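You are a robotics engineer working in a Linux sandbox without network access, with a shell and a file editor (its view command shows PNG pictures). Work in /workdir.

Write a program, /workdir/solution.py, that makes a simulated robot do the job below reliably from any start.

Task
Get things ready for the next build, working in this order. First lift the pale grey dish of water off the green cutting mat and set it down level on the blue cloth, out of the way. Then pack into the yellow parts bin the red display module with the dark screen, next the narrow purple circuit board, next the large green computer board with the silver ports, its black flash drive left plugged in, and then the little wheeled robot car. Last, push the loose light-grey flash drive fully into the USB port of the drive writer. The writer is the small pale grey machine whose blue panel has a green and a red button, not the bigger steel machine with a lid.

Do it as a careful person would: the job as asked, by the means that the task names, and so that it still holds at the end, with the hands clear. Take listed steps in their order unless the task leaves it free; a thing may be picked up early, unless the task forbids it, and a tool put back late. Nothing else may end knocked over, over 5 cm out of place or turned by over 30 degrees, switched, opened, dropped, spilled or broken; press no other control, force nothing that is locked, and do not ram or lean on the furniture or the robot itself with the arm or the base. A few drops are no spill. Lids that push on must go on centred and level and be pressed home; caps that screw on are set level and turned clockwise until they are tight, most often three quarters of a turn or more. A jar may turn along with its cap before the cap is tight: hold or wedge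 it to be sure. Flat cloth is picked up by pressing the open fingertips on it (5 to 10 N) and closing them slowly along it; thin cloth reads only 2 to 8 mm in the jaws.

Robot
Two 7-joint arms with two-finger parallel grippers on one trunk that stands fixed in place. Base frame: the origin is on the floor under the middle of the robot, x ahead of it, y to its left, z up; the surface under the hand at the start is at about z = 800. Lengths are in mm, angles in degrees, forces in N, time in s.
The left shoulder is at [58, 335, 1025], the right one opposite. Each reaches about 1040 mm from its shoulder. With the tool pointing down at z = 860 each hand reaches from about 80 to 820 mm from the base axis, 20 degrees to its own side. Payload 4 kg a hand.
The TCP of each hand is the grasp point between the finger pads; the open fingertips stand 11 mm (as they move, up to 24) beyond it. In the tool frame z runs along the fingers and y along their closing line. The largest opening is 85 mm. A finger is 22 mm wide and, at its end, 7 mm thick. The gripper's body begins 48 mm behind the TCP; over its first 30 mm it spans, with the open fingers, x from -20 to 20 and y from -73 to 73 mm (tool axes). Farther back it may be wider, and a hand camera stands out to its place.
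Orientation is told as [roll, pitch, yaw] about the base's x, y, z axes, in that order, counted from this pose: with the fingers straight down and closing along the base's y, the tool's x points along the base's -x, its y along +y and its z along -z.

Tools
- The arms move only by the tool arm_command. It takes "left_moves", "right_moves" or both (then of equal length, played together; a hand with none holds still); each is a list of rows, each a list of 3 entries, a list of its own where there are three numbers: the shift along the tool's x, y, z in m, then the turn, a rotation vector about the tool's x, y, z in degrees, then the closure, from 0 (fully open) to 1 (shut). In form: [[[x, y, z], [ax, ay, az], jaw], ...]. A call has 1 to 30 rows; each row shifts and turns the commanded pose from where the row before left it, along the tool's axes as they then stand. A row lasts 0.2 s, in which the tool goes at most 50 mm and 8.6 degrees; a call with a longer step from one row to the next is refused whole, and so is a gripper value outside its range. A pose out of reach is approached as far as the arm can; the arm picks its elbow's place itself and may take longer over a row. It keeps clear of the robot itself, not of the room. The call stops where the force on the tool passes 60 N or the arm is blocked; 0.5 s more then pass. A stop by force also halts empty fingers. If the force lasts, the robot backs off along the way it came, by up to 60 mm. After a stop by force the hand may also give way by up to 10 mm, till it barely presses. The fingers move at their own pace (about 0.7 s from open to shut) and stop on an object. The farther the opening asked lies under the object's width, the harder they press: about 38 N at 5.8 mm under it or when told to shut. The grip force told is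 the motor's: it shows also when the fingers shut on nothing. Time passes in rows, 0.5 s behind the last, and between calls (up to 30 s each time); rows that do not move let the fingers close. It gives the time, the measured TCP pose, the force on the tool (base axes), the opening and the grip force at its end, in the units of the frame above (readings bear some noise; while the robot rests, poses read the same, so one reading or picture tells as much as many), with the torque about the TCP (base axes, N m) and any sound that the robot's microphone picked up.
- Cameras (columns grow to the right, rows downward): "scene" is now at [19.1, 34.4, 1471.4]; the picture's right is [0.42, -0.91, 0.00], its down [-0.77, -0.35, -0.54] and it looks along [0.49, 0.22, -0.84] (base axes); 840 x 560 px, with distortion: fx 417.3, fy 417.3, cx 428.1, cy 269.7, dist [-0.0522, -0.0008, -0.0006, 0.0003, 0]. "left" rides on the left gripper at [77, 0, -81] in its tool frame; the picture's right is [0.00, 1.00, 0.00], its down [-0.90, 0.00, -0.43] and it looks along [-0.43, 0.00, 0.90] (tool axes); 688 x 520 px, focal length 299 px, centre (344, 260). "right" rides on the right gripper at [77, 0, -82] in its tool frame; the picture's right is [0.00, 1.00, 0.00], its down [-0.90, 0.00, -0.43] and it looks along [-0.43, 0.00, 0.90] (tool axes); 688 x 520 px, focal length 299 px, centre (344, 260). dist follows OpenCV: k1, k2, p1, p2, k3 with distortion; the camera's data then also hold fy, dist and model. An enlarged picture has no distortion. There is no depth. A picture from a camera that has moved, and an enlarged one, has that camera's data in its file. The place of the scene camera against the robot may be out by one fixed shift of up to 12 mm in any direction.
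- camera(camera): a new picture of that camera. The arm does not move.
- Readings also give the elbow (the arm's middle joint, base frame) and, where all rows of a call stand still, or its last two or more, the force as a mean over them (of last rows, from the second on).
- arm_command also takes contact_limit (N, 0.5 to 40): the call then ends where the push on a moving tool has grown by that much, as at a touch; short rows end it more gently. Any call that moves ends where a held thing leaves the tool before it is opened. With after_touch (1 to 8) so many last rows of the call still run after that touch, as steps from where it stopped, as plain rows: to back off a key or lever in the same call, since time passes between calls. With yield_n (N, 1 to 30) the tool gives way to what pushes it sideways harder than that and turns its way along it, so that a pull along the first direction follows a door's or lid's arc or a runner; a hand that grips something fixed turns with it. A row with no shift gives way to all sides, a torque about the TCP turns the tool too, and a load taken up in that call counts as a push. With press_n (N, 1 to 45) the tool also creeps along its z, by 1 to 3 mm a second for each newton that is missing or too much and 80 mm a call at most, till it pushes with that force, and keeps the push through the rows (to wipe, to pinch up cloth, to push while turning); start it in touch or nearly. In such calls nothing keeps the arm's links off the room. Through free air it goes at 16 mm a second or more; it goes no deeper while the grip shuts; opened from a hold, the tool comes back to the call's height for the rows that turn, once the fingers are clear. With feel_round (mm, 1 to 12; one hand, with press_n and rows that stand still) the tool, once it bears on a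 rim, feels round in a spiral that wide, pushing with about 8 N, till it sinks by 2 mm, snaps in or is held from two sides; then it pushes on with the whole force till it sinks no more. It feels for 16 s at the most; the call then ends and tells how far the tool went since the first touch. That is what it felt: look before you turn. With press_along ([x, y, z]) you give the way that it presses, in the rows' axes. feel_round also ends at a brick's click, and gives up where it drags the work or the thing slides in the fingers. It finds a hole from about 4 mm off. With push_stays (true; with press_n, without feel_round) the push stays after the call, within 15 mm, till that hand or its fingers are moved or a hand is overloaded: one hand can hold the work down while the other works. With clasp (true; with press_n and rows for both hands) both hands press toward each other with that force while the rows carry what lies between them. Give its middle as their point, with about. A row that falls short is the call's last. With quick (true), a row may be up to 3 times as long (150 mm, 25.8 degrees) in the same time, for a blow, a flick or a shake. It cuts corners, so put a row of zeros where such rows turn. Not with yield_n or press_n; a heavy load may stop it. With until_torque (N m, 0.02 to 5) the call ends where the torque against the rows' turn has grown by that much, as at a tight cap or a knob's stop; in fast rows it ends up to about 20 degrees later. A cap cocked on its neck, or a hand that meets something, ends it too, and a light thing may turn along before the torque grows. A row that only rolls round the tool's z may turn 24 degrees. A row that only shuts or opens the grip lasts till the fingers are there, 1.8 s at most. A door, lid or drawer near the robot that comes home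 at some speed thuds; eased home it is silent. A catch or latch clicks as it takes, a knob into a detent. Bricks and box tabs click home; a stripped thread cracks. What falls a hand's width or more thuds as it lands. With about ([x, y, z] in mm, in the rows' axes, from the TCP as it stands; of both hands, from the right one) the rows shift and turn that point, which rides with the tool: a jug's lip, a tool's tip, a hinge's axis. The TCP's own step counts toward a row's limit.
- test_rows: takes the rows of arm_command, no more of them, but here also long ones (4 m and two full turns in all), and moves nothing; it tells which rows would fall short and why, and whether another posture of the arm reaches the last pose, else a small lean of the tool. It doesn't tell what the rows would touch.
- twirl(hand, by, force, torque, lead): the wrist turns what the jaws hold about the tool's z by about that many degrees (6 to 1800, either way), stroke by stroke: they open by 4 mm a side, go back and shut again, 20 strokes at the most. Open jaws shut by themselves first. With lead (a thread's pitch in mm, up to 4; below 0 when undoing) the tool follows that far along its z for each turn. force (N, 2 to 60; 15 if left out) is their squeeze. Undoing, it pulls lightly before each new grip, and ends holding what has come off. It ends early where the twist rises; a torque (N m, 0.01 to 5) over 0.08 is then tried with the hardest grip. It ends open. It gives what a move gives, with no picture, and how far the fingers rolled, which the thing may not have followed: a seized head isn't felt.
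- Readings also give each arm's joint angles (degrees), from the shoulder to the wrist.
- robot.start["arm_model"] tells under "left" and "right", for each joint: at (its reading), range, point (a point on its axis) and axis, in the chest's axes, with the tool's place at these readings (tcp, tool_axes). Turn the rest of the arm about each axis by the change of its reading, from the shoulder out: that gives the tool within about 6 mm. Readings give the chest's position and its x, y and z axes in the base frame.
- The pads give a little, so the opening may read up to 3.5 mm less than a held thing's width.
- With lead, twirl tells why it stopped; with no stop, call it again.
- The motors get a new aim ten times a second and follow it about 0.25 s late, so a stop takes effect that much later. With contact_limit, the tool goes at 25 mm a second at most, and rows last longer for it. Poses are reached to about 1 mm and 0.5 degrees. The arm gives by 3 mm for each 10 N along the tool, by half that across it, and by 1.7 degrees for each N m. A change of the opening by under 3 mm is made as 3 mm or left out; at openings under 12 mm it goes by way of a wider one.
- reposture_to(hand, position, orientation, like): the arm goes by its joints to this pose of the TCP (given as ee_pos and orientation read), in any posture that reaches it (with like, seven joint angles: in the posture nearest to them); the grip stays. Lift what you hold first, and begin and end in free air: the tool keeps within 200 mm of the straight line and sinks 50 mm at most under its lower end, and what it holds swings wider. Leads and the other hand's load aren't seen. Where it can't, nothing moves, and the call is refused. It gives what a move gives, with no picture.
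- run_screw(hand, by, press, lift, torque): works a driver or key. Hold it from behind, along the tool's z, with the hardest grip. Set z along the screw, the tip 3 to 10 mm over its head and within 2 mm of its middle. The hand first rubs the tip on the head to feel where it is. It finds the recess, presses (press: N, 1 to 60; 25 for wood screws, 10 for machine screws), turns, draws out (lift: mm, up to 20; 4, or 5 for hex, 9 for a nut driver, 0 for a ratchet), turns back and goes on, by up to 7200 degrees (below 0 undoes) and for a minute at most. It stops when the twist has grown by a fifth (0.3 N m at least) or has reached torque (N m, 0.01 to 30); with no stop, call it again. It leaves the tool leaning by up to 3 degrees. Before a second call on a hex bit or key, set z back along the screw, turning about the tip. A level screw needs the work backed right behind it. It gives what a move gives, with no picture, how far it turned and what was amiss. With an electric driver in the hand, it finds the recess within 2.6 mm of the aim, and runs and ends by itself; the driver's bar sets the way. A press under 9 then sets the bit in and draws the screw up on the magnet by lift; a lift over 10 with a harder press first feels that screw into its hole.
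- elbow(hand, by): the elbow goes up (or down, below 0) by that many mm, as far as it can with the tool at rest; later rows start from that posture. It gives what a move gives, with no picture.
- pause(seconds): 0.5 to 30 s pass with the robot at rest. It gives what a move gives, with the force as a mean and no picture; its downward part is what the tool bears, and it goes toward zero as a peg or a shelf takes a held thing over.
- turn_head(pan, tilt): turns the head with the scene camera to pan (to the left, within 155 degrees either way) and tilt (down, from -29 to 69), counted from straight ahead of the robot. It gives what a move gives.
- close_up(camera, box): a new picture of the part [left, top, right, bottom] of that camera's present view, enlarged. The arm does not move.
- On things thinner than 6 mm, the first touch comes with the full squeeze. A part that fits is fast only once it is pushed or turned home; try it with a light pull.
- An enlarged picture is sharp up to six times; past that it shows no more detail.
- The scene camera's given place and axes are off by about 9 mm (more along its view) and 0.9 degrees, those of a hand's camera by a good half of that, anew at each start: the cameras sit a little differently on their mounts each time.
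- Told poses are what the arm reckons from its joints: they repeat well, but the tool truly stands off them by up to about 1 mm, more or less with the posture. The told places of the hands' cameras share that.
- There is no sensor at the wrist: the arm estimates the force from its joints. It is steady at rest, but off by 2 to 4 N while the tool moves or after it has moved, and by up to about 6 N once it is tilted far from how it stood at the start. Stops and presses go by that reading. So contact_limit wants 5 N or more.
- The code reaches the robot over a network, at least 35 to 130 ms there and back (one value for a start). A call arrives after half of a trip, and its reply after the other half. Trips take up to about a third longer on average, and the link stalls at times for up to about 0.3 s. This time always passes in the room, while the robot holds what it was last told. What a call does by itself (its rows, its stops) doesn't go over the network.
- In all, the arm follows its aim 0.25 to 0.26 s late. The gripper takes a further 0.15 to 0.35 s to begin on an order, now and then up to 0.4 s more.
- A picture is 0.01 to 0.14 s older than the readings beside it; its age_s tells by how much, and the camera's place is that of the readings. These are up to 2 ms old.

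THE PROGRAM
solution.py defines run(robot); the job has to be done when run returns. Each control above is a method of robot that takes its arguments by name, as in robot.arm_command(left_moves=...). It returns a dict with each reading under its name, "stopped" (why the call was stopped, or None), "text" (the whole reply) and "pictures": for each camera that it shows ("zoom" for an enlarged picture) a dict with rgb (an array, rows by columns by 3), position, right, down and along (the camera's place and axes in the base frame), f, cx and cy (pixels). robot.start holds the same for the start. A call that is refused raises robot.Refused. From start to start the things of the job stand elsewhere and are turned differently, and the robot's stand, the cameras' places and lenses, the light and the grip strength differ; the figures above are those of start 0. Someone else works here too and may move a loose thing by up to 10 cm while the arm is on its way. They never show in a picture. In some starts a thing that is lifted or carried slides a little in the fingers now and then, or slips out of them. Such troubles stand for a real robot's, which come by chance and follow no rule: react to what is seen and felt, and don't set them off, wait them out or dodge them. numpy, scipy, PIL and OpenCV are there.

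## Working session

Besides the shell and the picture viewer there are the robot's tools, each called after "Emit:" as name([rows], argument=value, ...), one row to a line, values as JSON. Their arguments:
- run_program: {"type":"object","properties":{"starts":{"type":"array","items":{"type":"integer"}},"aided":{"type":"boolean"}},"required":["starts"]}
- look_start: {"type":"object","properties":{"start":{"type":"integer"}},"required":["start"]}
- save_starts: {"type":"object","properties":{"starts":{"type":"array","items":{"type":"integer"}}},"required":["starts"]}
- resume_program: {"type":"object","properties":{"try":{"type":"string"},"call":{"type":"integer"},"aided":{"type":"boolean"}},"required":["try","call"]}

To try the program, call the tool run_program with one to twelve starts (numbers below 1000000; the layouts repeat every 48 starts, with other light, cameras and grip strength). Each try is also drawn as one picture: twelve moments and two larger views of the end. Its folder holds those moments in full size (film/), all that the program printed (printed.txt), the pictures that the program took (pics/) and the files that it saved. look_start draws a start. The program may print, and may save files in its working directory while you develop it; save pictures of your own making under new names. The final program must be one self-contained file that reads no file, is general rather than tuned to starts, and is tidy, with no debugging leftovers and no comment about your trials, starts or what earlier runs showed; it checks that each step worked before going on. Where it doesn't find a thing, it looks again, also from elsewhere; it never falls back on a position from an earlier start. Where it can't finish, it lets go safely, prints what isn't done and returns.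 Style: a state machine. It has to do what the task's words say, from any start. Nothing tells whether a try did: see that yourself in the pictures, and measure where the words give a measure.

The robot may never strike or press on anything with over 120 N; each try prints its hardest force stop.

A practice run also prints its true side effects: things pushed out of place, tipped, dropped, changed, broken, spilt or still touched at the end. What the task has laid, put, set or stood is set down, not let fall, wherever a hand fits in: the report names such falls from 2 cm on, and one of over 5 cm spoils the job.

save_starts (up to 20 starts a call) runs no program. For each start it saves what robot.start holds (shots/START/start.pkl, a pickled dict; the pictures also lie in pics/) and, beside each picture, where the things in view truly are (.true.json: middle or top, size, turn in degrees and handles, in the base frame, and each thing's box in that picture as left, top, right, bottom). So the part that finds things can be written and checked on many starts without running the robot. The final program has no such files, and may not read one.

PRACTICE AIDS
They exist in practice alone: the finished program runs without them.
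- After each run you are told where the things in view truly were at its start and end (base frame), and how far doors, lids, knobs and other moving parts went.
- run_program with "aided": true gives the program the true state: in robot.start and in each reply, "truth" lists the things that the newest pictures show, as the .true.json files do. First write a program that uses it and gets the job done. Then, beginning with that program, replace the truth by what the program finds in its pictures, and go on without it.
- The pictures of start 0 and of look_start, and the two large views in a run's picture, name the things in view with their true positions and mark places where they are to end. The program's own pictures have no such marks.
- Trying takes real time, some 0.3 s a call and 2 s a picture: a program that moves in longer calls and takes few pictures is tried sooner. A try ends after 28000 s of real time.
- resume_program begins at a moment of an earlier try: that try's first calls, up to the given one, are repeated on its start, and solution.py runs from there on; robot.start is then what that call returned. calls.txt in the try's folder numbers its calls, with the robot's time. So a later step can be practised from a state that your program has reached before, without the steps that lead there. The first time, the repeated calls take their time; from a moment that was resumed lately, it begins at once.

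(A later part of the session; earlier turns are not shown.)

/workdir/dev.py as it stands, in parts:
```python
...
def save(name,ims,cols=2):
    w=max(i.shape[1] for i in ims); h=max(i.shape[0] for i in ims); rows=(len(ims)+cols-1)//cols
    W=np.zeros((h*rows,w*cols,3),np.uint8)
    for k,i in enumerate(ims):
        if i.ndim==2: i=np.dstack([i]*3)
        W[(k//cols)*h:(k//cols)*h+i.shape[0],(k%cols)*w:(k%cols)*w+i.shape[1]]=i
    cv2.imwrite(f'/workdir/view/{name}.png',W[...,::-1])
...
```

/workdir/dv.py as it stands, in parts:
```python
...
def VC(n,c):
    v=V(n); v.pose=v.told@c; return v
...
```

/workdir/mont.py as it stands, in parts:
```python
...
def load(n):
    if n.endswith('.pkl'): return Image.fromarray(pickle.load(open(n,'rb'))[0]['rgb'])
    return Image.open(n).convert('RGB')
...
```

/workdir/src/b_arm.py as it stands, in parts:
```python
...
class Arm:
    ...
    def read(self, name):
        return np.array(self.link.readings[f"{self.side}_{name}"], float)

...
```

View /workdir/view/a.png

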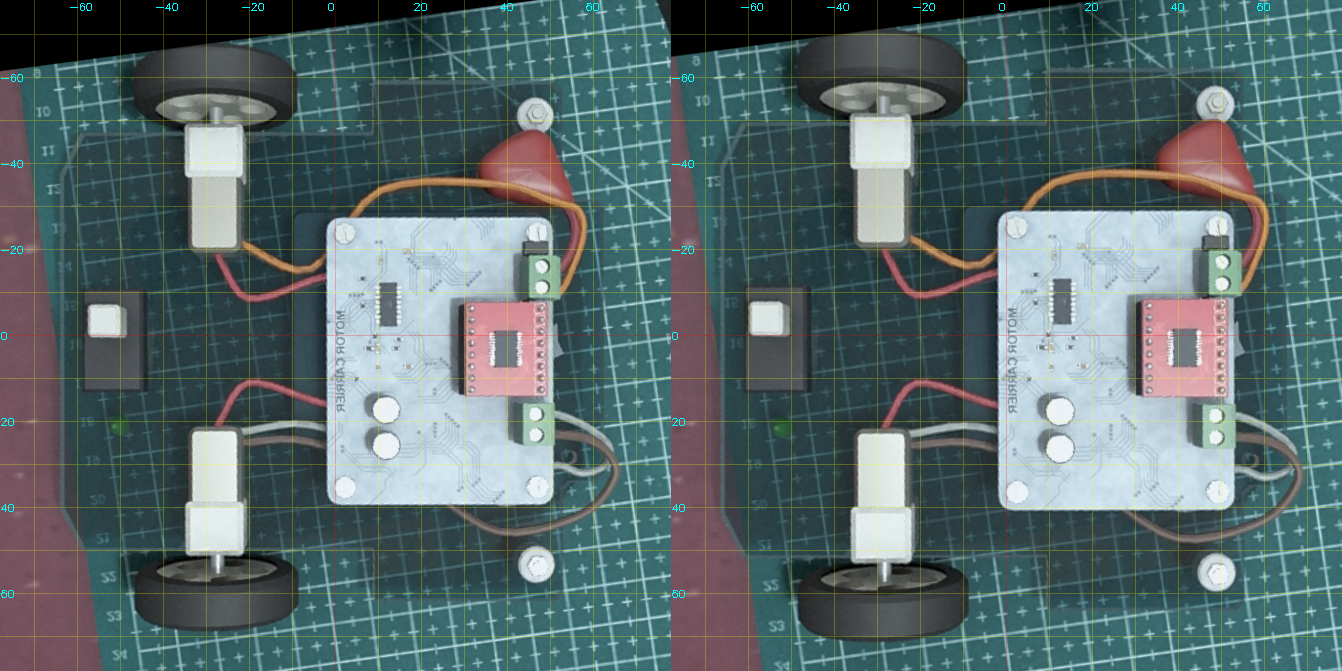

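```bash
cd /workdir && ls && wc -l src/* && cat src/a_base.py
```

```text
dev.py
dv.py
mock.py
mont.py
pics
runs
shots
solution.py
src
start0
summ.py
summ2.py
view
  196 src/a_base.py
  168 src/b_arm.py
  167 src/c_space.py
   22 src/kin0.py
   24 src/x1.py
   31 src/x2.py
   26 src/x3.py
   23 src/x4.py
   51 src/x5.py
   52 src/xlib.py
  760 total
import itertools

import cv2
import numpy as np
from scipy.optimize import least_squares
from scipy.spatial.transform import Rotation

BENCH = 800.0
UP = np.array([0.0, 0.0, 1.0])
FINGERS_DOWN = np.diag([-1.0, 1.0, -1.0])


class Trouble(Exception):
    """A step did not go as planned; the state machine decides what comes next."""


# ---------------------------------------------------------------- poses (4 x 4 matrices)

def pose(position=(0, 0, 0), axes=np.eye(3)):
    result = np.eye(4)
    result[:3, :3] = axes
    result[:3, 3] = position
    return result


def turn(vector):
    """Rotation matrix of a rotation vector in degrees."""
    return Rotation.from_rotvec(vector, degrees=True).as_matrix()


def turn_between(a, b):
    """Rotation vector in degrees, in a's own axes, that leads from pose a to pose b."""
    return Rotation.from_matrix(a[:3, :3].T @ b[:3, :3]).as_rotvec(degrees=True)


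def upright(x, y, z, yaw):
    return pose((x, y, z), turn((0, 0, yaw)))


def heading(p):
    return np.degrees(np.arctan2(p[1, 0], p[0, 0]))


def apply(p, points):
    return np.asarray(points, float) @ p[:3, :3].T + p[:3, 3]


def inverse(p):
    return pose(-p[:3, :3].T @ p[:3, 3], p[:3, :3].T)


def shifted(p, offset):
    """The pose moved along the base axes."""
    return pose(p[:3, 3] + offset, p[:3, :3])


def nudged(p, delta):
    """The pose moved along and turned about its own axes by a six-vector."""
    return p @ pose(delta[:3], turn(delta[3:]))


def distance(a, b):
    return np.linalg.norm(a[:3, 3] - b[:3, 3])


def angle(a, b):
    return np.linalg.norm(turn_between(a, b))


def unit(vector):
    return vector / np.linalg.norm(vector, axis=-1, keepdims=True)


def tool_axes(yaw, lean=0.0, toward=0.0):
    """Fingers down, turned by yaw, then leaned so that they point toward a compass direction."""
    hinge = np.array([np.sin(np.radians(toward)), -np.cos(np.radians(toward)), 0.0])
    return turn(lean * hinge) @ turn((0, 0, yaw)) @ FINGERS_DOWN


def blend(a, b, step, step_deg, long_way=False):
    """Evenly spaced poses on the straight way from a (left out) to b."""
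    rotation = turn_between(a, b)
    size = np.linalg.norm(rotation)
    if long_way and size > 1:
        rotation *= (size - 360) / size
    count = int(max(1, np.ceil(distance(a, b) / step), np.ceil(np.linalg.norm(rotation) / step_deg)))
    return [pose(a[:3, 3] + t * (b[:3, 3] - a[:3, 3]), a[:3, :3] @ turn(t * rotation))
            for t in np.arange(1, count + 1) / count]


# ---------------------------------------------------------------- pictures

class View:
    """One picture with its camera; `correction` mends the camera's told pose."""

    def __init__(self, picture, correction=np.eye(4)):
        self.rgb = np.asarray(picture["rgb"])
        axes = np.column_stack([picture["right"], picture["down"], picture["along"]])
        self.told = pose(picture["position"], Rotation.from_matrix(axes).as_matrix())
        self.pose = self.told @ correction
        self.focal = np.array([picture["f"], picture.get("fy", picture["f"])])
        self.centre = np.array([picture["cx"], picture["cy"]]) - 0.5
        self.dist = np.array(picture.get("dist", np.zeros(5)), float)

    def project(self, points):
        local = apply(inverse(self.pose), points)
        depth = np.maximum(local[..., 2], 1e-3)
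        x, y = np.clip(local[..., 0] / depth, -2, 2), np.clip(local[..., 1] / depth, -2, 2)
        k1, k2, p1, p2, k3 = self.dist
        r = x * x + y * y
        radial = 1 + r * (k1 + r * (k2 + r * k3))
        bent = np.stack([x * radial + 2 * p1 * x * y + p2 * (r + 2 * x * x),
                         y * radial + p1 * (r + 2 * y * y) + 2 * p2 * x * y], axis=-1)
        return bent * self.focal + self.centre

    def rays(self, pixels):
        flat = (np.asarray(pixels, float).reshape(-1, 1, 2) - self.centre) / self.focal
        flat = cv2.undistortPoints(flat, np.eye(3), self.dist).reshape(-1, 2)
        return unit(np.column_stack([flat, np.ones(len(flat))])) @ self.pose[:3, :3].T

    def at_height(self, pixels, z):
        """Where the rays through these pixels meet the level plane at height z."""
        rays = self.rays(pixels)
        return self.pose[:3, 3] + rays * ((z - self.pose[2, 3]) / np.minimum(rays[:, 2:], -1e-3))

    def holds(self, pixels, margin=1):
        size = np.array(self.rgb.shape[1::-1])
        return np.all((pixels >= margin) & (pixels <= size - 1 - margin), axis=-1)

    def flatten(self, frame, half, scale):
        """The picture laid onto the x-y plane of a frame (columns along x, rows along y)."""
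        xs, ys = (np.arange(-h, h + 1e-6, 1 / scale) for h in np.broadcast_to(half, 2))
        grid = np.stack([*np.meshgrid(xs, ys), np.zeros((len(ys), len(xs)))], axis=-1)
        pixels = self.project(apply(frame, grid)).astype(np.float32)
        source = self.rgb
        surplus = self.focal[0] / distance(self.pose, frame) / scale
        if surplus > 1.5:
            source = cv2.GaussianBlur(source, (0, 0), 0.4 * surplus)
        flat = cv2.remap(source, pixels[..., 0], pixels[..., 1], cv2.INTER_LINEAR)
        return flat, self.holds(pixels)


def crossing(origins, rays, seen):
    """Least-squares meeting points of rays (views x points x 3), and each ray's miss as seen from 250 mm."""
    across = (np.eye(3) - rays[..., :, None] * rays[..., None, :]) * seen[..., None, None]
    pull = np.einsum("vpij,vj->pi", across, origins)
    points = np.linalg.solve(across.sum(axis=0) + 1e-9 * np.eye(3), pull[..., None])[..., 0]
    return points, 250 * np.einsum("vpij,vpj->vpi", across, unit(points - origins[:, None]))


def shared_marks(views, frame, half=230, scale=1.2):
    """Rays, in each camera's own axes, to marks on the bench that several views show."""
    sift = cv2.SIFT_create(1500, contrastThreshold=0.015)
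    found = []
    for view in views:
        flat, inside = view.flatten(frame, half, scale)
        inside = cv2.erode(inside.astype(np.uint8), np.ones((15, 15), np.uint8))
        keys, codes = sift.detectAndCompute(cv2.cvtColor(flat, cv2.COLOR_RGB2GRAY), inside)
        if len(keys) < 20:
            raise Trouble("a picture shows too little of the bench")
        found.append((np.array([key.pt for key in keys]) / scale - half, codes))
    first, first_codes = found[0]
    rays = np.zeros((len(views), len(first), 3))
    seen = np.zeros((len(views), len(first)), bool)
    for k, (view, (places, codes)) in enumerate(zip(views, found)):
        unlike = np.sqrt(np.maximum((first_codes ** 2).sum(1)[:, None] + (codes ** 2).sum(1)
                                    - 2 * first_codes @ codes.T, 0))
        unlike[np.linalg.norm(first[:, None] - places, axis=2) > 45] = 1e4
        best = np.argsort(unlike, axis=1)[:, :2]
        nearest, second = np.take_along_axis(unlike, best, axis=1).T
        seen[k] = nearest < np.minimum(0.72 * second, 300)
        points = apply(frame, np.column_stack([places[best[:, 0]], np.zeros(len(first))]))
        rays[k] = unit(apply(inverse(view.pose), points))
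    keep = seen.sum(axis=0) >= min(3, len(views))
    return rays[:, keep], seen[:, keep]


def calibrate(views, frame):
    """The correction of a hand camera's mount under which its views agree, and their scatter."""
    rays, seen = shared_marks(views, frame)

    def misses(delta):
        cameras = np.array([nudged(view.told, delta) for view in views])
        world = np.einsum("vij,vpj->vpi", cameras[:, :3, :3], rays)
        return crossing(cameras[:, :3, 3], world, seen)[1]

    delta = np.zeros(6)
    for limit in (5.0, 2.5, 1.5):
        if seen.shape[1] < 25:
            raise Trouble("too few marks to calibrate a hand camera")
        delta = least_squares(lambda d: np.r_[misses(d)[seen].ravel(), d * ([0.05] * 3 + [0.5] * 3)],
                              delta, loss="soft_l1", f_scale=limit / 4).x
        good = np.linalg.norm(misses(delta), axis=2).max(axis=0) < limit
        rays, seen = rays[:, good], seen[:, good]
    return nudged(np.eye(4), delta), np.sqrt((misses(delta)[seen] ** 2).sum(axis=1).mean())
```

```bash
cd /workdir && cat src/b_arm.py src/c_space.py
```

```text
# ---------------------------------------------------------------- the arm's kinematics

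class Chain:
    """Joint model of one arm, used to foresee reach, joint limits and where the links go."""

    def __init__(self, model, chest):
        self.at = np.array(model["at"])
        self.limits = np.array(model["range"])
        self.points = apply(chest, model["point"])
        self.axes = unit(np.array(model["axis"]) @ chest[:3, :3].T)
        axes = Rotation.from_matrix(np.array(model["tool_axes"]).T).as_matrix()
        self.tool = chest @ pose(model["tcp"], axes)
        self.shoulder = self.points[1]
        self.hand_length = np.linalg.norm(self.points[5] - self.tool[:3, 3])
        self.span = np.linalg.norm(np.diff(self.points[1:6:2], axis=0), axis=1).sum()

    def forward(self, joints):
        """Tool pose, and a point on and the direction of each joint axis."""
        moved, points, axes = np.eye(4), [], []
        for point, axis, spin in zip(self.points, self.axes, turn(self.axes * (joints - self.at)[:, None])):
            points.append(apply(moved, point))
            axes.append(moved[:3, :3] @ axis)
            moved = moved @ pose(point - spin @ point, spin)
        return moved @ self.tool, np.array(points), np.array(axes)

    def track(self, joints, target, rounds=2, raise_elbow=0.0):
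        """Smallest joint change that brings the tool to a nearby target."""
        for _ in range(rounds):
            tool, points, axes = self.forward(joints)
            jacobian = np.vstack([np.cross(axes, tool[:3, 3] - points).T / 300, axes.T])
            error = np.r_[(target[:3, 3] - tool[:3, 3]) / 300,
                          tool[:3, :3] @ np.radians(turn_between(tool, target))]
            solver = jacobian.T @ np.linalg.inv(jacobian @ jacobian.T + 2e-4 * np.eye(6))
            wish = np.r_[np.cross(axes[:3], points[3] - points[:3])[:, 2], np.zeros(4)] * raise_elbow / 400
            change = solver @ error + wish - solver @ jacobian @ wish
            joints = joints + np.degrees(change / max(1.0, np.abs(change).max() / 0.5))
        return joints

    def slack(self, target):
        """How many mm the arm is short of being stretched out, with the tool at this pose."""
        wrist = target[:3, 3] - self.hand_length * target[:3, 2]
        return self.span - np.linalg.norm(wrist - self.shoulder)

    def leeway(self, joints):
        """Degrees to the nearest joint limit; the elbow's stretch is judged by slack instead."""
        room = np.minimum(joints - self.limits[:, 0], self.limits[:, 1] - joints)
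        room[[0, 2, 4, 6]] -= 12
        room[3] = self.limits[3, 1] - joints[3]
        return room.min()

    def posture(self, target):
        """Joint angles for a tool pose with the elbow up, or None where there are none."""
        if self.slack(target) < 4:
            return None
        joints = self.track(np.array([0.0, 35, 0, 70, 0, 70, 0]), target, 12)
        joints = self.track(self.track(joints, target, 12, raise_elbow=0.8), target)
        options = []
        for flip_shoulder, flip_wrist in itertools.product((0, 1), repeat=2):
            option = joints + 180 * np.array([flip_shoulder, 0, flip_shoulder, 0, flip_wrist, 0, flip_wrist])
            option[[1, 5]] *= [1 - 2 * flip_shoulder, 1 - 2 * flip_wrist]
            options.append((option + 180) % 360 - 180)
        joints = max(options, key=lambda q: 3 * min(self.leeway(q), 15) - 0.1 * np.abs(q[[0, 2, 4]]).sum())
        tool = self.forward(joints)[0]
        reached = distance(tool, target) < 3 and angle(tool, target) < 1
        return joints if reached and self.leeway(joints) > 0 else None


# ---------------------------------------------------------------- the robot

class Link:
    """The robot, and the newest readings it gave."""

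    def __init__(self, robot):
        self.robot = robot
        self.start = robot.start
        self.readings = dict(robot.start)

    def call(self, name, **arguments):
        try:
            reply = getattr(self.robot, name)(**arguments)
        except self.robot.Refused as refusal:
            raise Trouble(f"{name} was refused: {refusal}") from refusal
        self.readings.update(reply)
        return reply


class Camera:
    def __init__(self, link, name):
        self.link, self.name = link, name
        self.correction = np.eye(4)
        self.last = View(link.start["pictures"][name])

    def picture(self):
        self.last = View(self.link.call("camera", camera=self.name)["pictures"][self.name], self.correction)
        return self.last

    def close_up(self, points):
        """An enlarged picture of the part of the view that holds these points."""
        size = np.array(self.last.rgb.shape[1::-1])
        pixels = self.last.project(points)
        low, high = np.clip(pixels.min(axis=0), 0, size), np.clip(pixels.max(axis=0), 0, size)
        half = size / 2 * np.clip(((high - low) / size).max(), 1 / 6, 0.95)
        middle = np.clip((low + high) / 2, half, size - half)
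        box = [int(round(v)) for v in (*(middle - half), *(middle + half))]
        return View(self.link.call("close_up", camera=self.name, box=box)["pictures"]["zoom"], self.correction)


class Arm:
    def __init__(self, link, side):
        self.link, self.side = link, side
        self.sign = 1 if side == "left" else -1
        chest = pose(link.readings["chest position"], np.array(link.readings["chest axes"]).T)
        self.chain = Chain(link.readings["arm_model"][side], chest)
        self.camera = Camera(link, side)
        self.mount = inverse(self.pose) @ self.camera.last.told
        self.closure = 0.0

    def read(self, name):
        return np.array(self.link.readings[f"{self.side}_{name}"], float)

    @property
    def pose(self):
        axes = Rotation.from_euler("xyz", self.read("orientation"), degrees=True).as_matrix()
        return pose(self.read("ee_pos"), axes @ FINGERS_DOWN)

    @property
    def joints(self):
        return self.read("joint angles")

    @property
    def width(self):
        return float(self.read("gripper_width"))

    def send(self, rows, **options):
        """Play rows of (shift in mm, turn in degrees); tells why they were stopped, if they were."""
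        rows = [[[float(v) / 1000 for v in shift], [float(v) for v in spin], self.closure] for shift, spin in rows]
        for first in range(0, len(rows), 30):
            reply = self.link.call("arm_command", **{f"{self.side}_moves": rows[first:first + 30]}, **options)
            if reply["stopped"]:
                return reply["stopped"]
        return None

    def follow(self, poses, rest=2, **options):
        rows = [(apply(inverse(a), b[:3, 3]), turn_between(a, b)) for a, b in zip([self.pose, *poses], poses)]
        return self.send(rows + [(np.zeros(3), np.zeros(3))] * rest, **options)

    def line(self, target, step=40, step_deg=8, **options):
        return self.follow(blend(self.pose, target, step, step_deg), **options)

    def set_width(self, width):
        self.closure = float(np.clip(1 - width / 85, 0, 1))
        self.follow([], rest=4)
        return self.width

    def reposture(self, target, joints):
        orientation = Rotation.from_matrix(target[:3, :3] @ FINGERS_DOWN).as_euler("xyz", degrees=True)
        return self.link.call("reposture_to", hand=self.side, position=target[:3, 3].tolist(),
                              orientation=orientation.tolist(), like=joints.tolist())["stopped"]

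    def facing(self, point, axes, span):
        """The tool pose with these axes whose camera looks straight at a point from a distance."""
        return pose(point - axes @ apply(self.mount, (0, 0, span)), axes)

    def close_up(self, points):
        self.camera.last.pose = self.pose @ self.mount @ self.camera.correction
        return self.camera.close_up(points)


# ---------------------------------------------------------------- free space

class Block:
    """A box given by its bounds in a frame; `rounding` widens it like a cylinder about its z."""

    def __init__(self, frame, xs, ys, zs, rounding=0.0):
        bounds = np.sort([xs, ys, zs], axis=1)
        self.pose = frame @ pose(bounds.mean(axis=1))
        self.half = np.diff(bounds, axis=1)[:, 0] / 2
        self.rounding = rounding

    def gaps(self, points):
        """Signed distances of points from the block."""
        out = np.abs(apply(inverse(self.pose), points)) - self.half
        level = np.linalg.norm(np.maximum(out[..., :2], 0), axis=-1) + np.minimum(out[..., :2].max(axis=-1), 0)
        level, tall = level - self.rounding, out[..., 2]
        return np.hypot(np.maximum(level, 0), np.maximum(tall, 0)) + np.minimum(np.maximum(level, tall), 0)

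    def outline(self, spacing):
        """Points along the block's edges."""
        if self.rounding:
            around = np.linspace(0, 2 * np.pi, 16, endpoint=False)
            heights = np.linspace(-self.half[2], self.half[2], int(self.half[2] / spacing) + 2)
            return apply(self.pose, [(self.rounding * np.cos(a), self.rounding * np.sin(a), z)
                                     for a in around for z in heights])
        points = []
        for axis in range(3):
            ticks = [(-h, h) for h in self.half]
            ticks[axis] = np.linspace(-self.half[axis], self.half[axis], int(2 * self.half[axis] / spacing) + 2)
            points.extend(itertools.product(*ticks))
        return apply(self.pose, np.unique(points, axis=0))


def fingertip(width):
    """How far the fingertips stand beyond the TCP at an opening."""
    return float(np.interp(width, [0, 17, 34, 59, 72, 85], [24, 23.8, 22.7, 18.8, 15.5, 11]))


def hand_blocks(width, frame=np.eye(4)):
    """The gripper with its cameras, at an opening; the two pads come first."""
    tip, inner = fingertip(width), width / 2
    blocks = [Block(frame, (-11, 11), (s * inner, s * (inner + 7)), (tip - 38, tip)) for s in (1, -1)]
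    for s in (1, -1):
        low, high = np.array([s * (inner + 24), tip - 55]), np.array([s * (56 + 0.05 * width), -64 - 0.32 * width])
        link = frame @ pose((0, *low), turn((np.degrees(np.arctan2(low[0] - high[0], high[1] - low[1])), 0, 0)))
        blocks += [Block(frame, (-9, 9), (s * (inner + 7), s * (inner + 13)), (tip - 46, tip - 6)),
                   Block(frame, (-19, 19), (s * inner, s * (inner + 22)), (tip - 75, tip - 44)),
                   Block(link, (-14, 14), (-6, 6), (-6, np.linalg.norm(high - low) + 6))]
    camera = frame @ pose((77, 0, -84), turn((0, -25.5, 0)))
    return blocks + [Block(frame, (-20, 20), (-42, 42), (-105, -50)),
                     Block(frame, (-53, -30), (-15, 15), (-122, -83)),
                     Block(camera, (-13, 13), (-14, 14), (-29, -4)),
                     Block(frame, (37, 70), (-6, 6), (-128, -103)),
                     Block(frame, (30, 78), (-48, 48), (-168, -136)),
                     Block(frame, (0, 0), (0, 0), (-250, -100), rounding=38)]


def outline(blocks, spacing):
    return np.vstack([block.outline(spacing) for block in blocks])


def gap(blocks, points):
    return min((block.gaps(points).min() for block in blocks), default=np.inf)


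class Pilot:
    """Takes one arm from pose to pose by routes that were checked against the room."""

    LINK_RADIUS = 52

    def __init__(self, arm, room):
        self.arm, self.room = arm, room
        self.load = np.zeros((0, 3))

    def body(self):
        return np.vstack([outline(hand_blocks(self.arm.width), 25), self.load])

    def clearance(self, joints, body, blocks):
        tool, points, _ = self.arm.chain.forward(joints)
        links = np.vstack([np.linspace(points[3], points[5], 8), np.linspace(points[5], points[6], 4)[1:-1]])
        return min(gap(blocks, apply(tool, body)), gap(blocks, links) - self.LINK_RADIUS)

    def rehearse(self, joints, poses, body=None, blocks=(), margin=0.0):
        """The joints at the end of these poses, or None where the arm would fall short or come too near."""
        chain = self.arm.chain
        least = min(-3.0, chain.leeway(joints) - 1)
        for target in poses:
            joints = chain.track(joints, target, 3)
            tool = chain.forward(joints)[0]
            if distance(tool, target) > 4 or angle(tool, target) > 2 or chain.leeway(joints) < least:
                return None
            if blocks and self.clearance(joints, body, blocks) < margin:
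                return None
        return joints

    def stage(self, axes):
        """A pose with these axes in the open, in front of the arm's shoulder."""
        wrist = np.array([330.0, self.arm.sign * 300, 1100 - 260 * min(axes[2, 2], 0)])
        return pose(wrist + self.arm.chain.hand_length * axes[:, 2], axes)

    def routes(self, start, goal):
        """Lists of waypoints, the plainest first."""
        yield [goal]
        top = max(start[2, 3], goal[2, 3])
        for back, rise in ((0, 0), (0, 50), (60, 30), (60, 100), (0, 130), (130, 60), (130, 160), (220, 180)):
            over = [shifted(p, (0, 0, top + rise - p[2, 3])) for p in (start, goal)]
            for p in over:
                p[:3, 3] += back * np.clip(p[0, 3] / 300 - 1, 0, 1) * unit((self.arm.chain.shoulder - p[:3, 3]) * [1, 1, 0])
            yield [*over, goal]
        for rise in (40, 120):
            yield [shifted(start, rise * UP), self.stage(start[:3, :3]), self.stage(goal[:3, :3]),
                   shifted(goal, rise * UP), goal]

    def route(self, joints, start, goal, step=40, step_deg=8):
        """Row poses of a clear way from start to goal and the joints at its end, or None."""
        body, blocks = self.body(), self.room.obstacles(self.arm)
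        final = self.arm.chain.posture(goal)
        if final is None:
            return None
        margin = min(18, min(self.clearance(q, body, blocks) for q in (joints, final)) - 2)
        for waypoints in self.routes(start, goal):
            for long_way in (False, True):
                poses = [p for a, b in zip([start, *waypoints], waypoints) for p in blend(a, b, step, step_deg, long_way)]
                end = self.rehearse(joints, poses, body, blocks, margin)
                if end is not None:
                    return poses, end
        return None

    def unwind(self, goal):
        """Go by the joints, in the open, into the posture from which the goal is reached."""
        arm = self.arm
        joints = arm.chain.posture(goal)
        if joints is None:
            raise Trouble(f"a pose is out of the {arm.side} arm's reach")
        stage = self.stage(goal[:3, :3])
        back = self.route(joints, goal, stage)
        joints = back[1] if back else arm.chain.posture(stage)
        away = self.route(arm.joints, arm.pose, self.stage(arm.pose[:3, :3]))
        if away:
            arm.follow(away[0])
        if joints is None or arm.reposture(stage, joints):
            raise Trouble(f"the {arm.side} arm cannot change its posture")

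    def go(self, goal, step=40, step_deg=8):
        arm = self.arm
        for attempt in range(3):
            way = self.route(arm.joints, arm.pose, goal, step, step_deg)
            if way is None or (attempt == 2 and distance(arm.pose, goal) > 4):
                self.unwind(goal)
                way = self.route(arm.joints, arm.pose, goal, step, step_deg)
            if way is None:
                break
            stopped = arm.follow(way[0])
            if stopped:
                raise Trouble(f"the {arm.side} arm was stopped on its way: {stopped}")
            if distance(arm.pose, goal) < 4 and angle(arm.pose, goal) < 2:
                return
        raise Trouble(f"the {arm.side} arm finds no clear way")

    def usable(self, target, margin=12):
        joints = self.arm.chain.posture(target)
        return joints is not None and self.clearance(joints, self.body(), self.room.obstacles(self.arm)) >= margin

    def park(self):
        self.go(pose((270, self.arm.sign * 540, 1090), tool_axes(180)))
```

```bash
cd /workdir && cat src/x5.py dv.py mock.py summ2.py; ls runs/009_start5 | head -80; ls view | tail -30
```

```text
import pickle,time
LOG=open('log.txt','w')
def log(*a): print(*a,file=LOG,flush=True)
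def keep(name,v): pickle.dump(v.__dict__,open(name+'.pkl','wb'))
def ball(c,r): return np.array(c)+r*np.r_[np.eye(3),-np.eye(3)]
class Room:
    def __init__(s,mat,bin_): s.mat=mat; s.bin=bin_
    def obstacles(s,arm):
        m=s.mat
        return [Block(m,(-600,600),(-1000,1000),(700,845)),Block(m,(111,111),(56,56),(1222,1400),rounding=45),
                Block(m,(165,600),(-1000,1000),(1290,1400)),Block(m,(175,600),(-1000,-230),(800,990)),Block(m,(140,600),(-230,1000),(800,885)),Block(m,(290,600),(80,1000),(800,1300)),
                Block(s.bin,(-78,78),(-120,120),(800,927))]
def run(robot):
    link=Link(robot); A={s:Arm(link,s) for s in ('left','right')}
    T={t['name']:t for t in robot.start['truth']}
    off=np.array(T['screen cloth']['centre'])-[377,348,801]
    tp=lambda n:np.array(T[n]['centre'])
    room=Room(upright(674+off[0],50+off[1],0,0),upright(*tp('parts bin')[:2],0,T['parts bin']['yaw']))
    P={s:Pilot(A[s],room) for s in A}
    for p in P.values(): p.park()
    link.call('turn_head',pan=0,tilt=55)
    sc=Camera(link,'scene'); keep('scene',sc.picture())
    keep('scene_mat',sc.close_up(ball(np.array([674,50,803])+off,260)))
    keep('scene_bin',sc.close_up(ball(tp('parts bin'),150)))
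    keep('scene_wr',sc.close_up(ball(tp('flash drive writer'),110)))
    for s,a in A.items():
        c=np.array([600,50,805.])+off; vs=[]
        for yaw,lean,tow,d,dx,dy in [(180,20,0,300,0,0),(180,20,0,400,-40,110),(100,20,0,260,-20,0),(100,35,-50,330,0,0),(180,40,0,300,30,-60),(260,30,40,280,0,30),(260,15,0,360,-60,0),(180,8,0,230,-20,0)]:
            g=a.facing(c+[dx,dy*a.sign,0],tool_axes(180+(yaw-180)*a.sign,lean,tow*a.sign),d)
            if not P[s].usable(g): log('skip',s,yaw,lean,tow); continue
            t=time.time(); P[s].go(g); log(s,np.round(a.pose[:3,3]-g[:3,3],1),a.joints,round(time.time()-t,1))
            vs.append(a.camera.picture()); keep(f'cal_{s}_{len(vs)}',vs[-1])
        keep('fing_'+s,a.close_up(apply(a.pose,[[11,-55,11],[11,55,-27],[-11,0,11]])))
        pickle.dump((a.pose,a.mount,a.width),open(f'tool_{s}.pkl','wb'))
        things=[('car',tp('robot car'),85),('dish',tp('water dish'),80),('disp',tp('display module'),55),('writer',tp('flash drive writer'),95)] if s=='left' else \
               [('mcu',tp('microcontroller board'),45),('sbc',tp('single-board computer'),75),('drive',np.array([750,-229,803])+off,32),('bin',tp('parts bin'),160)]
        for n,c,r in things:
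            k=0
            for yaw,lean,tow in [(180,25,0),(90,30,-90),(270,30,90),(180,50,0),(110,45,-40),(250,45,40),(180,0,0),(180,65,-15)]:
                g=a.facing(c,tool_axes(yaw,lean,tow),max(215,r*2.3))
                if k<3 and P[s].usable(g):
                    P[s].go(g); k+=1; keep(f'{n}_{k}',a.close_up(ball(c,r)))
            log(n,k)
        if s=='right':
            P[s].go(pose((450,-300,1050),tool_axes(180))); g=a.pose
            for d in [0,.2,.2,.2,.5,.5,1,0,0,-3,0,0]:
                a.send([(np.array([d,0,0]),np.zeros(3))]+[(np.zeros(3),np.zeros(3))]*2); log('step',d,np.round(apply(inverse(g),a.pose[:3,3]),2),np.round(turn_between(g,a.pose),2))
            for i in range(4):
                a.line(g); log('line',np.round(apply(inverse(g),a.pose[:3,3]),2),np.round(turn_between(g,a.pose),2))
            log(robot.test_rows(right_moves=[[[0,0,-.6],[0,0,0],0]])['text'])
        P[s].park()
import pickle,sys,time
for f in ['a_base','b_arm','c_space']: exec(open(f'/workdir/src/{f}.py').read())
from dev import save
np.set_printoptions(suppress=True,precision=2,linewidth=170)
def V(n):
    v=View.__new__(View); v.__dict__.update(pickle.load(open(n,'rb'))); return v
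def grid(im,half,s,g=10,lab=20,gain=1):
    hx,hy=np.broadcast_to(half,2); im=(255*(im/255.)**(1/gain)).astype(np.uint8); ov=im.copy()
    for a in range(-int(hx//g)*g,int(hx)+1,g): k=int(round((a+hx)*s)); cv2.line(ov,(k,0),(k,im.shape[0]),(255,255,0) if a else (255,0,0),1)
    for a in range(-int(hy//g)*g,int(hy)+1,g): k=int(round((a+hy)*s)); cv2.line(ov,(0,k),(im.shape[1],k),(255,255,0) if a else (255,0,0),1)
    im=cv2.addWeighted(im,.75,ov,.25,0)
    for a in range(-int(hx//lab)*lab,int(hx)+1,lab): cv2.putText(im,str(a),(int((a+hx)*s)-8,10),0,.35,(0,255,255),1)
    for a in range(-int(hy//lab)*lab,int(hy)+1,lab): cv2.putText(im,str(a),(0,int((a+hy)*s)+4),0,.35,(0,255,255),1)
    return im
def d6(T): return np.r_[T[:3,3],turn_between(np.eye(4),T)]
import glob
def cals(d,c=(500,0)):
    out={}
    for h in ('left','right'):
        vs=[V(n) for n in sorted(glob.glob(f'{d}/cal_{h}_*.pkl'))]
        out[h]=calibrate(vs,upright(*c,805,0))[0]
    return out
def VC(n,c):
    v=V(n); v.pose=v.told@c; return v
def sweep(vs,fr,xy,half,zs):
    best=[]
    for z in zs:
        f=[cv2.cvtColor(v.flatten(fr@pose((*xy,z)),half,4)[0],cv2.COLOR_RGB2GRAY).astype(float) for v in vs]
        f=[a-cv2.GaussianBlur(a,(0,0),5) for a in f]
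        best.append(np.mean([np.corrcoef(a.ravel(),b.ravel())[0,1] for a,b in itertools.combinations(f,2)]))
    k=np.argmax(best); return round(float(zs[k]),1),round(float(best[k]),2)
"""kinematic stand-in for the robot, to catch slips of the pen and to test planning"""
import pickle,json,numpy as np
def make(ns,s):
    Chain,pose,turn,Rotation,FD=ns['Chain'],ns['pose'],ns['turn'],ns['Rotation'],ns['FINGERS_DOWN']
    st=pickle.load(open(f'/workdir/shots/{s}/start.pkl','rb')); T={}
    for c in ['scene','left','right']:
        for t in json.load(open(f'/workdir/shots/{s}/pics/000_{c}.true.json'))['things']: T[t['name']]=t
    st['truth']=list(T.values())
    class R:
        class Refused(Exception): pass
        start=st
        def __init__(m):
            ch=pose(st['chest position'],np.array(st['chest axes']).T)
            m.c={h:Chain(st['arm_model'][h],ch) for h in ('left','right')}; m.q={h:np.array(st[h+'_joint angles']) for h in m.c}; m.w={h:85. for h in m.c}; m.rep=0; m.rows=0
        def out(m,pics={}):
            d=dict(stopped=None,text='',pictures=pics)
            for h in m.c:
                t,p,_=m.c[h].forward(m.q[h]); d[h+'_ee_pos']=t[:3,3]; d[h+'_orientation']=Rotation.from_matrix(t[:3,:3]@FD).as_euler('xyz',degrees=True)
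                d[h+'_joint angles']=m.q[h]; d[h+'_gripper_width']=m.w[h]; d[h+'_contact_force']=np.zeros(3); d[h+'_elbow']=p[3]
            return d
        def arm_command(m,left_moves=None,right_moves=None,**k):
            for h,rows in (('left',left_moves),('right',right_moves)):
                if not rows: continue
                assert len(rows)<=30; t=m.c[h].forward(m.q[h])[0]
                for a,b,j in rows:
                    assert np.linalg.norm(a)<=.05 and np.linalg.norm(b)<=8.6,(a,b)
                    t=t@pose(np.array(a)*1000,turn(b)); m.q[h]=np.clip(m.c[h].track(m.q[h],t,3),*m.c[h].limits.T); m.w[h]=85*(1-j); m.rows+=1
            return m.out()
        def reposture_to(m,hand,position,orientation,like): m.q[hand]=np.array(like); m.rep+=1; return m.out()
        def camera(m,camera): return m.out({camera:st['pictures'][camera]})
        def close_up(m,camera,box): return m.out({'zoom':st['pictures'][camera]})
        def turn_head(m,**k): return m.out()
        def pause(m,**k): return m.out()
        def test_rows(m,**k): return m.out()
    return R()
import json,sys,glob,pickle
for s in range(48):
    T={}
    for c in ['scene','left','right']:
        for t in json.load(open(f'shots/{s}/pics/000_{c}.true.json'))['things']:
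            T[t['name']]=t
    g=lambda n:(T[n]['centre'][:2]+[T[n].get('yaw')]) if n in T else None
    f=lambda v:'None' if v is None else ' '.join('%4d'%x for x in v if x is not None)
    cl=T['screen cloth']['centre']; o=(cl[0]-377,cl[1]-348)
    r=lambda n:None if g(n) is None else [g(n)[0]-o[0],g(n)[1]-o[1],g(n)[2]]
    same=all(r(n)==v for n,v in [('display module',[686,43,-78]),('microcontroller board',[639,48,-79]),('single-board computer',[618,-14,62])])
    print('%2d off %4d %4d'%(s,*o),'| dish',f(r('water dish')),'| car',f(r('robot car')),'| wr',f(g('flash drive writer')),'| bin',f(g('parts bin')),'' if same else [r(n) for n in ['display module','microcontroller board','single-board computer']])
C.pkl
bin_1.pkl
bin_2.pkl
bin_3.pkl
cal_left_1.pkl
cal_left_2.pkl
cal_left_3.pkl
cal_left_4.pkl
cal_left_5.pkl
cal_left_6.pkl
cal_left_7.pkl
cal_left_8.pkl
cal_right_1.pkl
cal_right_2.pkl
cal_right_3.pkl
cal_right_4.pkl
cal_right_5.pkl
cal_right_6.pkl
cal_right_7.pkl
cal_right_8.pkl
calls.txt
car_1.pkl
car_2.pkl
car_3.pkl
dish_1.pkl
dish_2.pkl
dish_3.pkl
disp_1.pkl
disp_2.pkl
disp_3.pkl
drive_1.pkl
drive_2.pkl
drive_3.pkl
film
film.png
fing_left.pkl
fing_right.pkl
log.txt
mcu_1.pkl
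mcu_2.pkl
mcu_3.pkl
pics
printed.txt
sbc_1.pkl
sbc_2.pkl
sbc_3.pkl
scene.pkl
scene_bin.pkl
scene_mat.pkl
scene_wr.pkl
solution.py
tool_left.pkl
tool_right.pkl
writer_1.pkl
writer_2.pkl
a.png
b.png
c.png
m0.png
m1.png
```

View /workdir/start0/pics/000_scene.png

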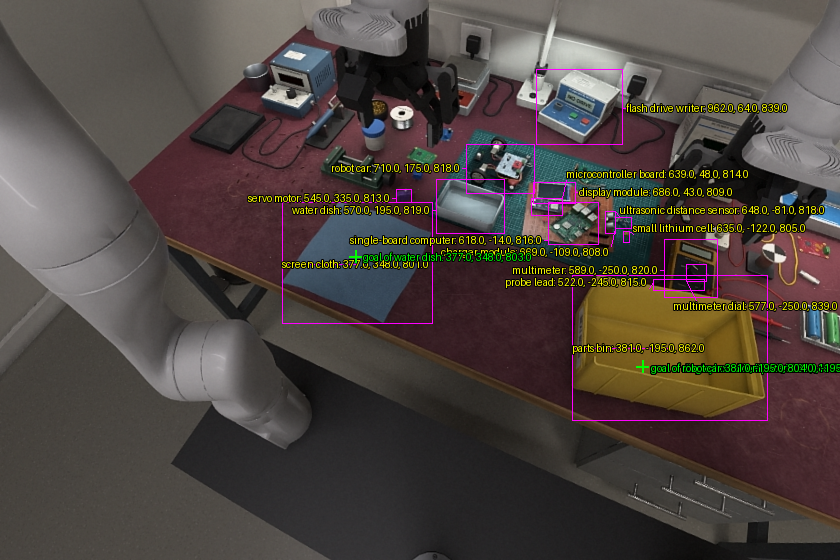

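```bash
cd /workdir && cat dev.py | head -40; cat > /tmp/a.py <<'E'
exec(open('/workdir/dv.py').read())
d='runs/009_start5/'
C=pickle.load(open(d+'C.pkl','rb'))
ims=[VC(d+f'{n}_{k}.pkl',C[h]).rgb for n,h in [('disp','left'),('mcu','right')] for k in (1,2,3)]
save('a',ims,3)
ims=[VC(d+f'{n}_{k}.pkl',C[h]).rgb for n,h in [('sbc','right'),('drive','right')] for k in (1,2,3)]
save('b',ims,3)
E
python /tmp/a.py
```

```text
import sys; sys.path.insert(0,'/workdir/src')
from xlib import *
def L(n): return pickle.load(open(n,'rb'))
def projm(P,pts):
    d=np.asarray(pts,float)-P['position']; z=d@P['along']; x=d@P['right']/z; y=d@P['down']/z
    if 'dist' in P:
        k1,k2,p1,p2,k3=P['dist']; r=x*x+y*y; f=1+k1*r+k2*r*r+k3*r**3
        x,y=x*f+2*p1*x*y+p2*(r+2*x*x),y*f+p1*(r+2*y*y)+2*p2*x*y
    return np.stack([P['cx']+P['f']*x,P['cy']+P.get('fy',P['f'])*y],-1)
def rect(P,o,ex,ey,xr,yr,s=4,grid=10,gain=1,lab=20):
    u=np.arange(xr[0],xr[1],1/s); v=np.arange(yr[0],yr[1],1/s)
    pts=np.asarray(o,float)+u[None,:,None]*np.asarray(ex,float)+v[:,None,None]*np.asarray(ey,float)
    m=projm(P,pts).astype(np.float32)
    im=cv2.remap(P['rgb'],m[...,0],m[...,1],cv2.INTER_LINEAR)
    im=(255*(im/255.)**(1/gain)).astype(np.uint8)
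    if grid:
        ov=im.copy()
        for a in range(int(np.ceil(xr[0]/grid))*grid,int(xr[1]),grid):
            k=int((a-xr[0])*s); cv2.line(ov,(k,0),(k,im.shape[0]),(255,255,0) if a else (255,0,0),1)
        for a in range(int(np.ceil(yr[0]/grid))*grid,int(yr[1]),grid):
            k=int((a-yr[0])*s); cv2.line(ov,(0,k),(im.shape[1],k),(255,255,0) if a else (255,0,0),1)
        im=cv2.addWeighted(im,.75,ov,.25,0)
        for a in range(int(np.ceil(xr[0]/lab))*lab,int(xr[1]),lab): cv2.putText(im,str(a),(int((a-xr[0])*s)-8,10),0,.35,(0,255,255),1)
        for a in range(int(np.ceil(yr[0]/lab))*lab,int(yr[1]),lab): cv2.putText(im,str(a),(0,int((a-yr[0])*s)+4),0,.35,(0,255,255),1)
    return im
def save(name,ims,cols=2):
    w=max(i.shape[1] for i in ims); h=max(i.shape[0] for i in ims); rows=(len(ims)+cols-1)//cols
    W=np.zeros((h*rows,w*cols,3),np.uint8)
    for k,i in enumerate(ims):
        if i.ndim==2: i=np.dstack([i]*3)
        W[(k//cols)*h:(k//cols)*h+i.shape[0],(k%cols)*w:(k%cols)*w+i.shape[1]]=i
    cv2.imwrite(f'/workdir/view/{name}.png',W[...,::-1])
def ray(P,uv):
    x=np.array([(uv[0]-P['cx'])/P['f'],(uv[1]-P['cy'])/P.get('fy',P['f'])])
    if 'dist' in P:
        x=cv2.undistortPoints(x.reshape(1,1,2),np.eye(3),np.array(P['dist'])).ravel()
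    d=x[0]*P['right']+x[1]*P['down']+P['along']; return d/np.linalg.norm(d)
def tri(*obs):
    A=np.zeros((3,3));b=np.zeros(3)
    for P,uv in obs:
```

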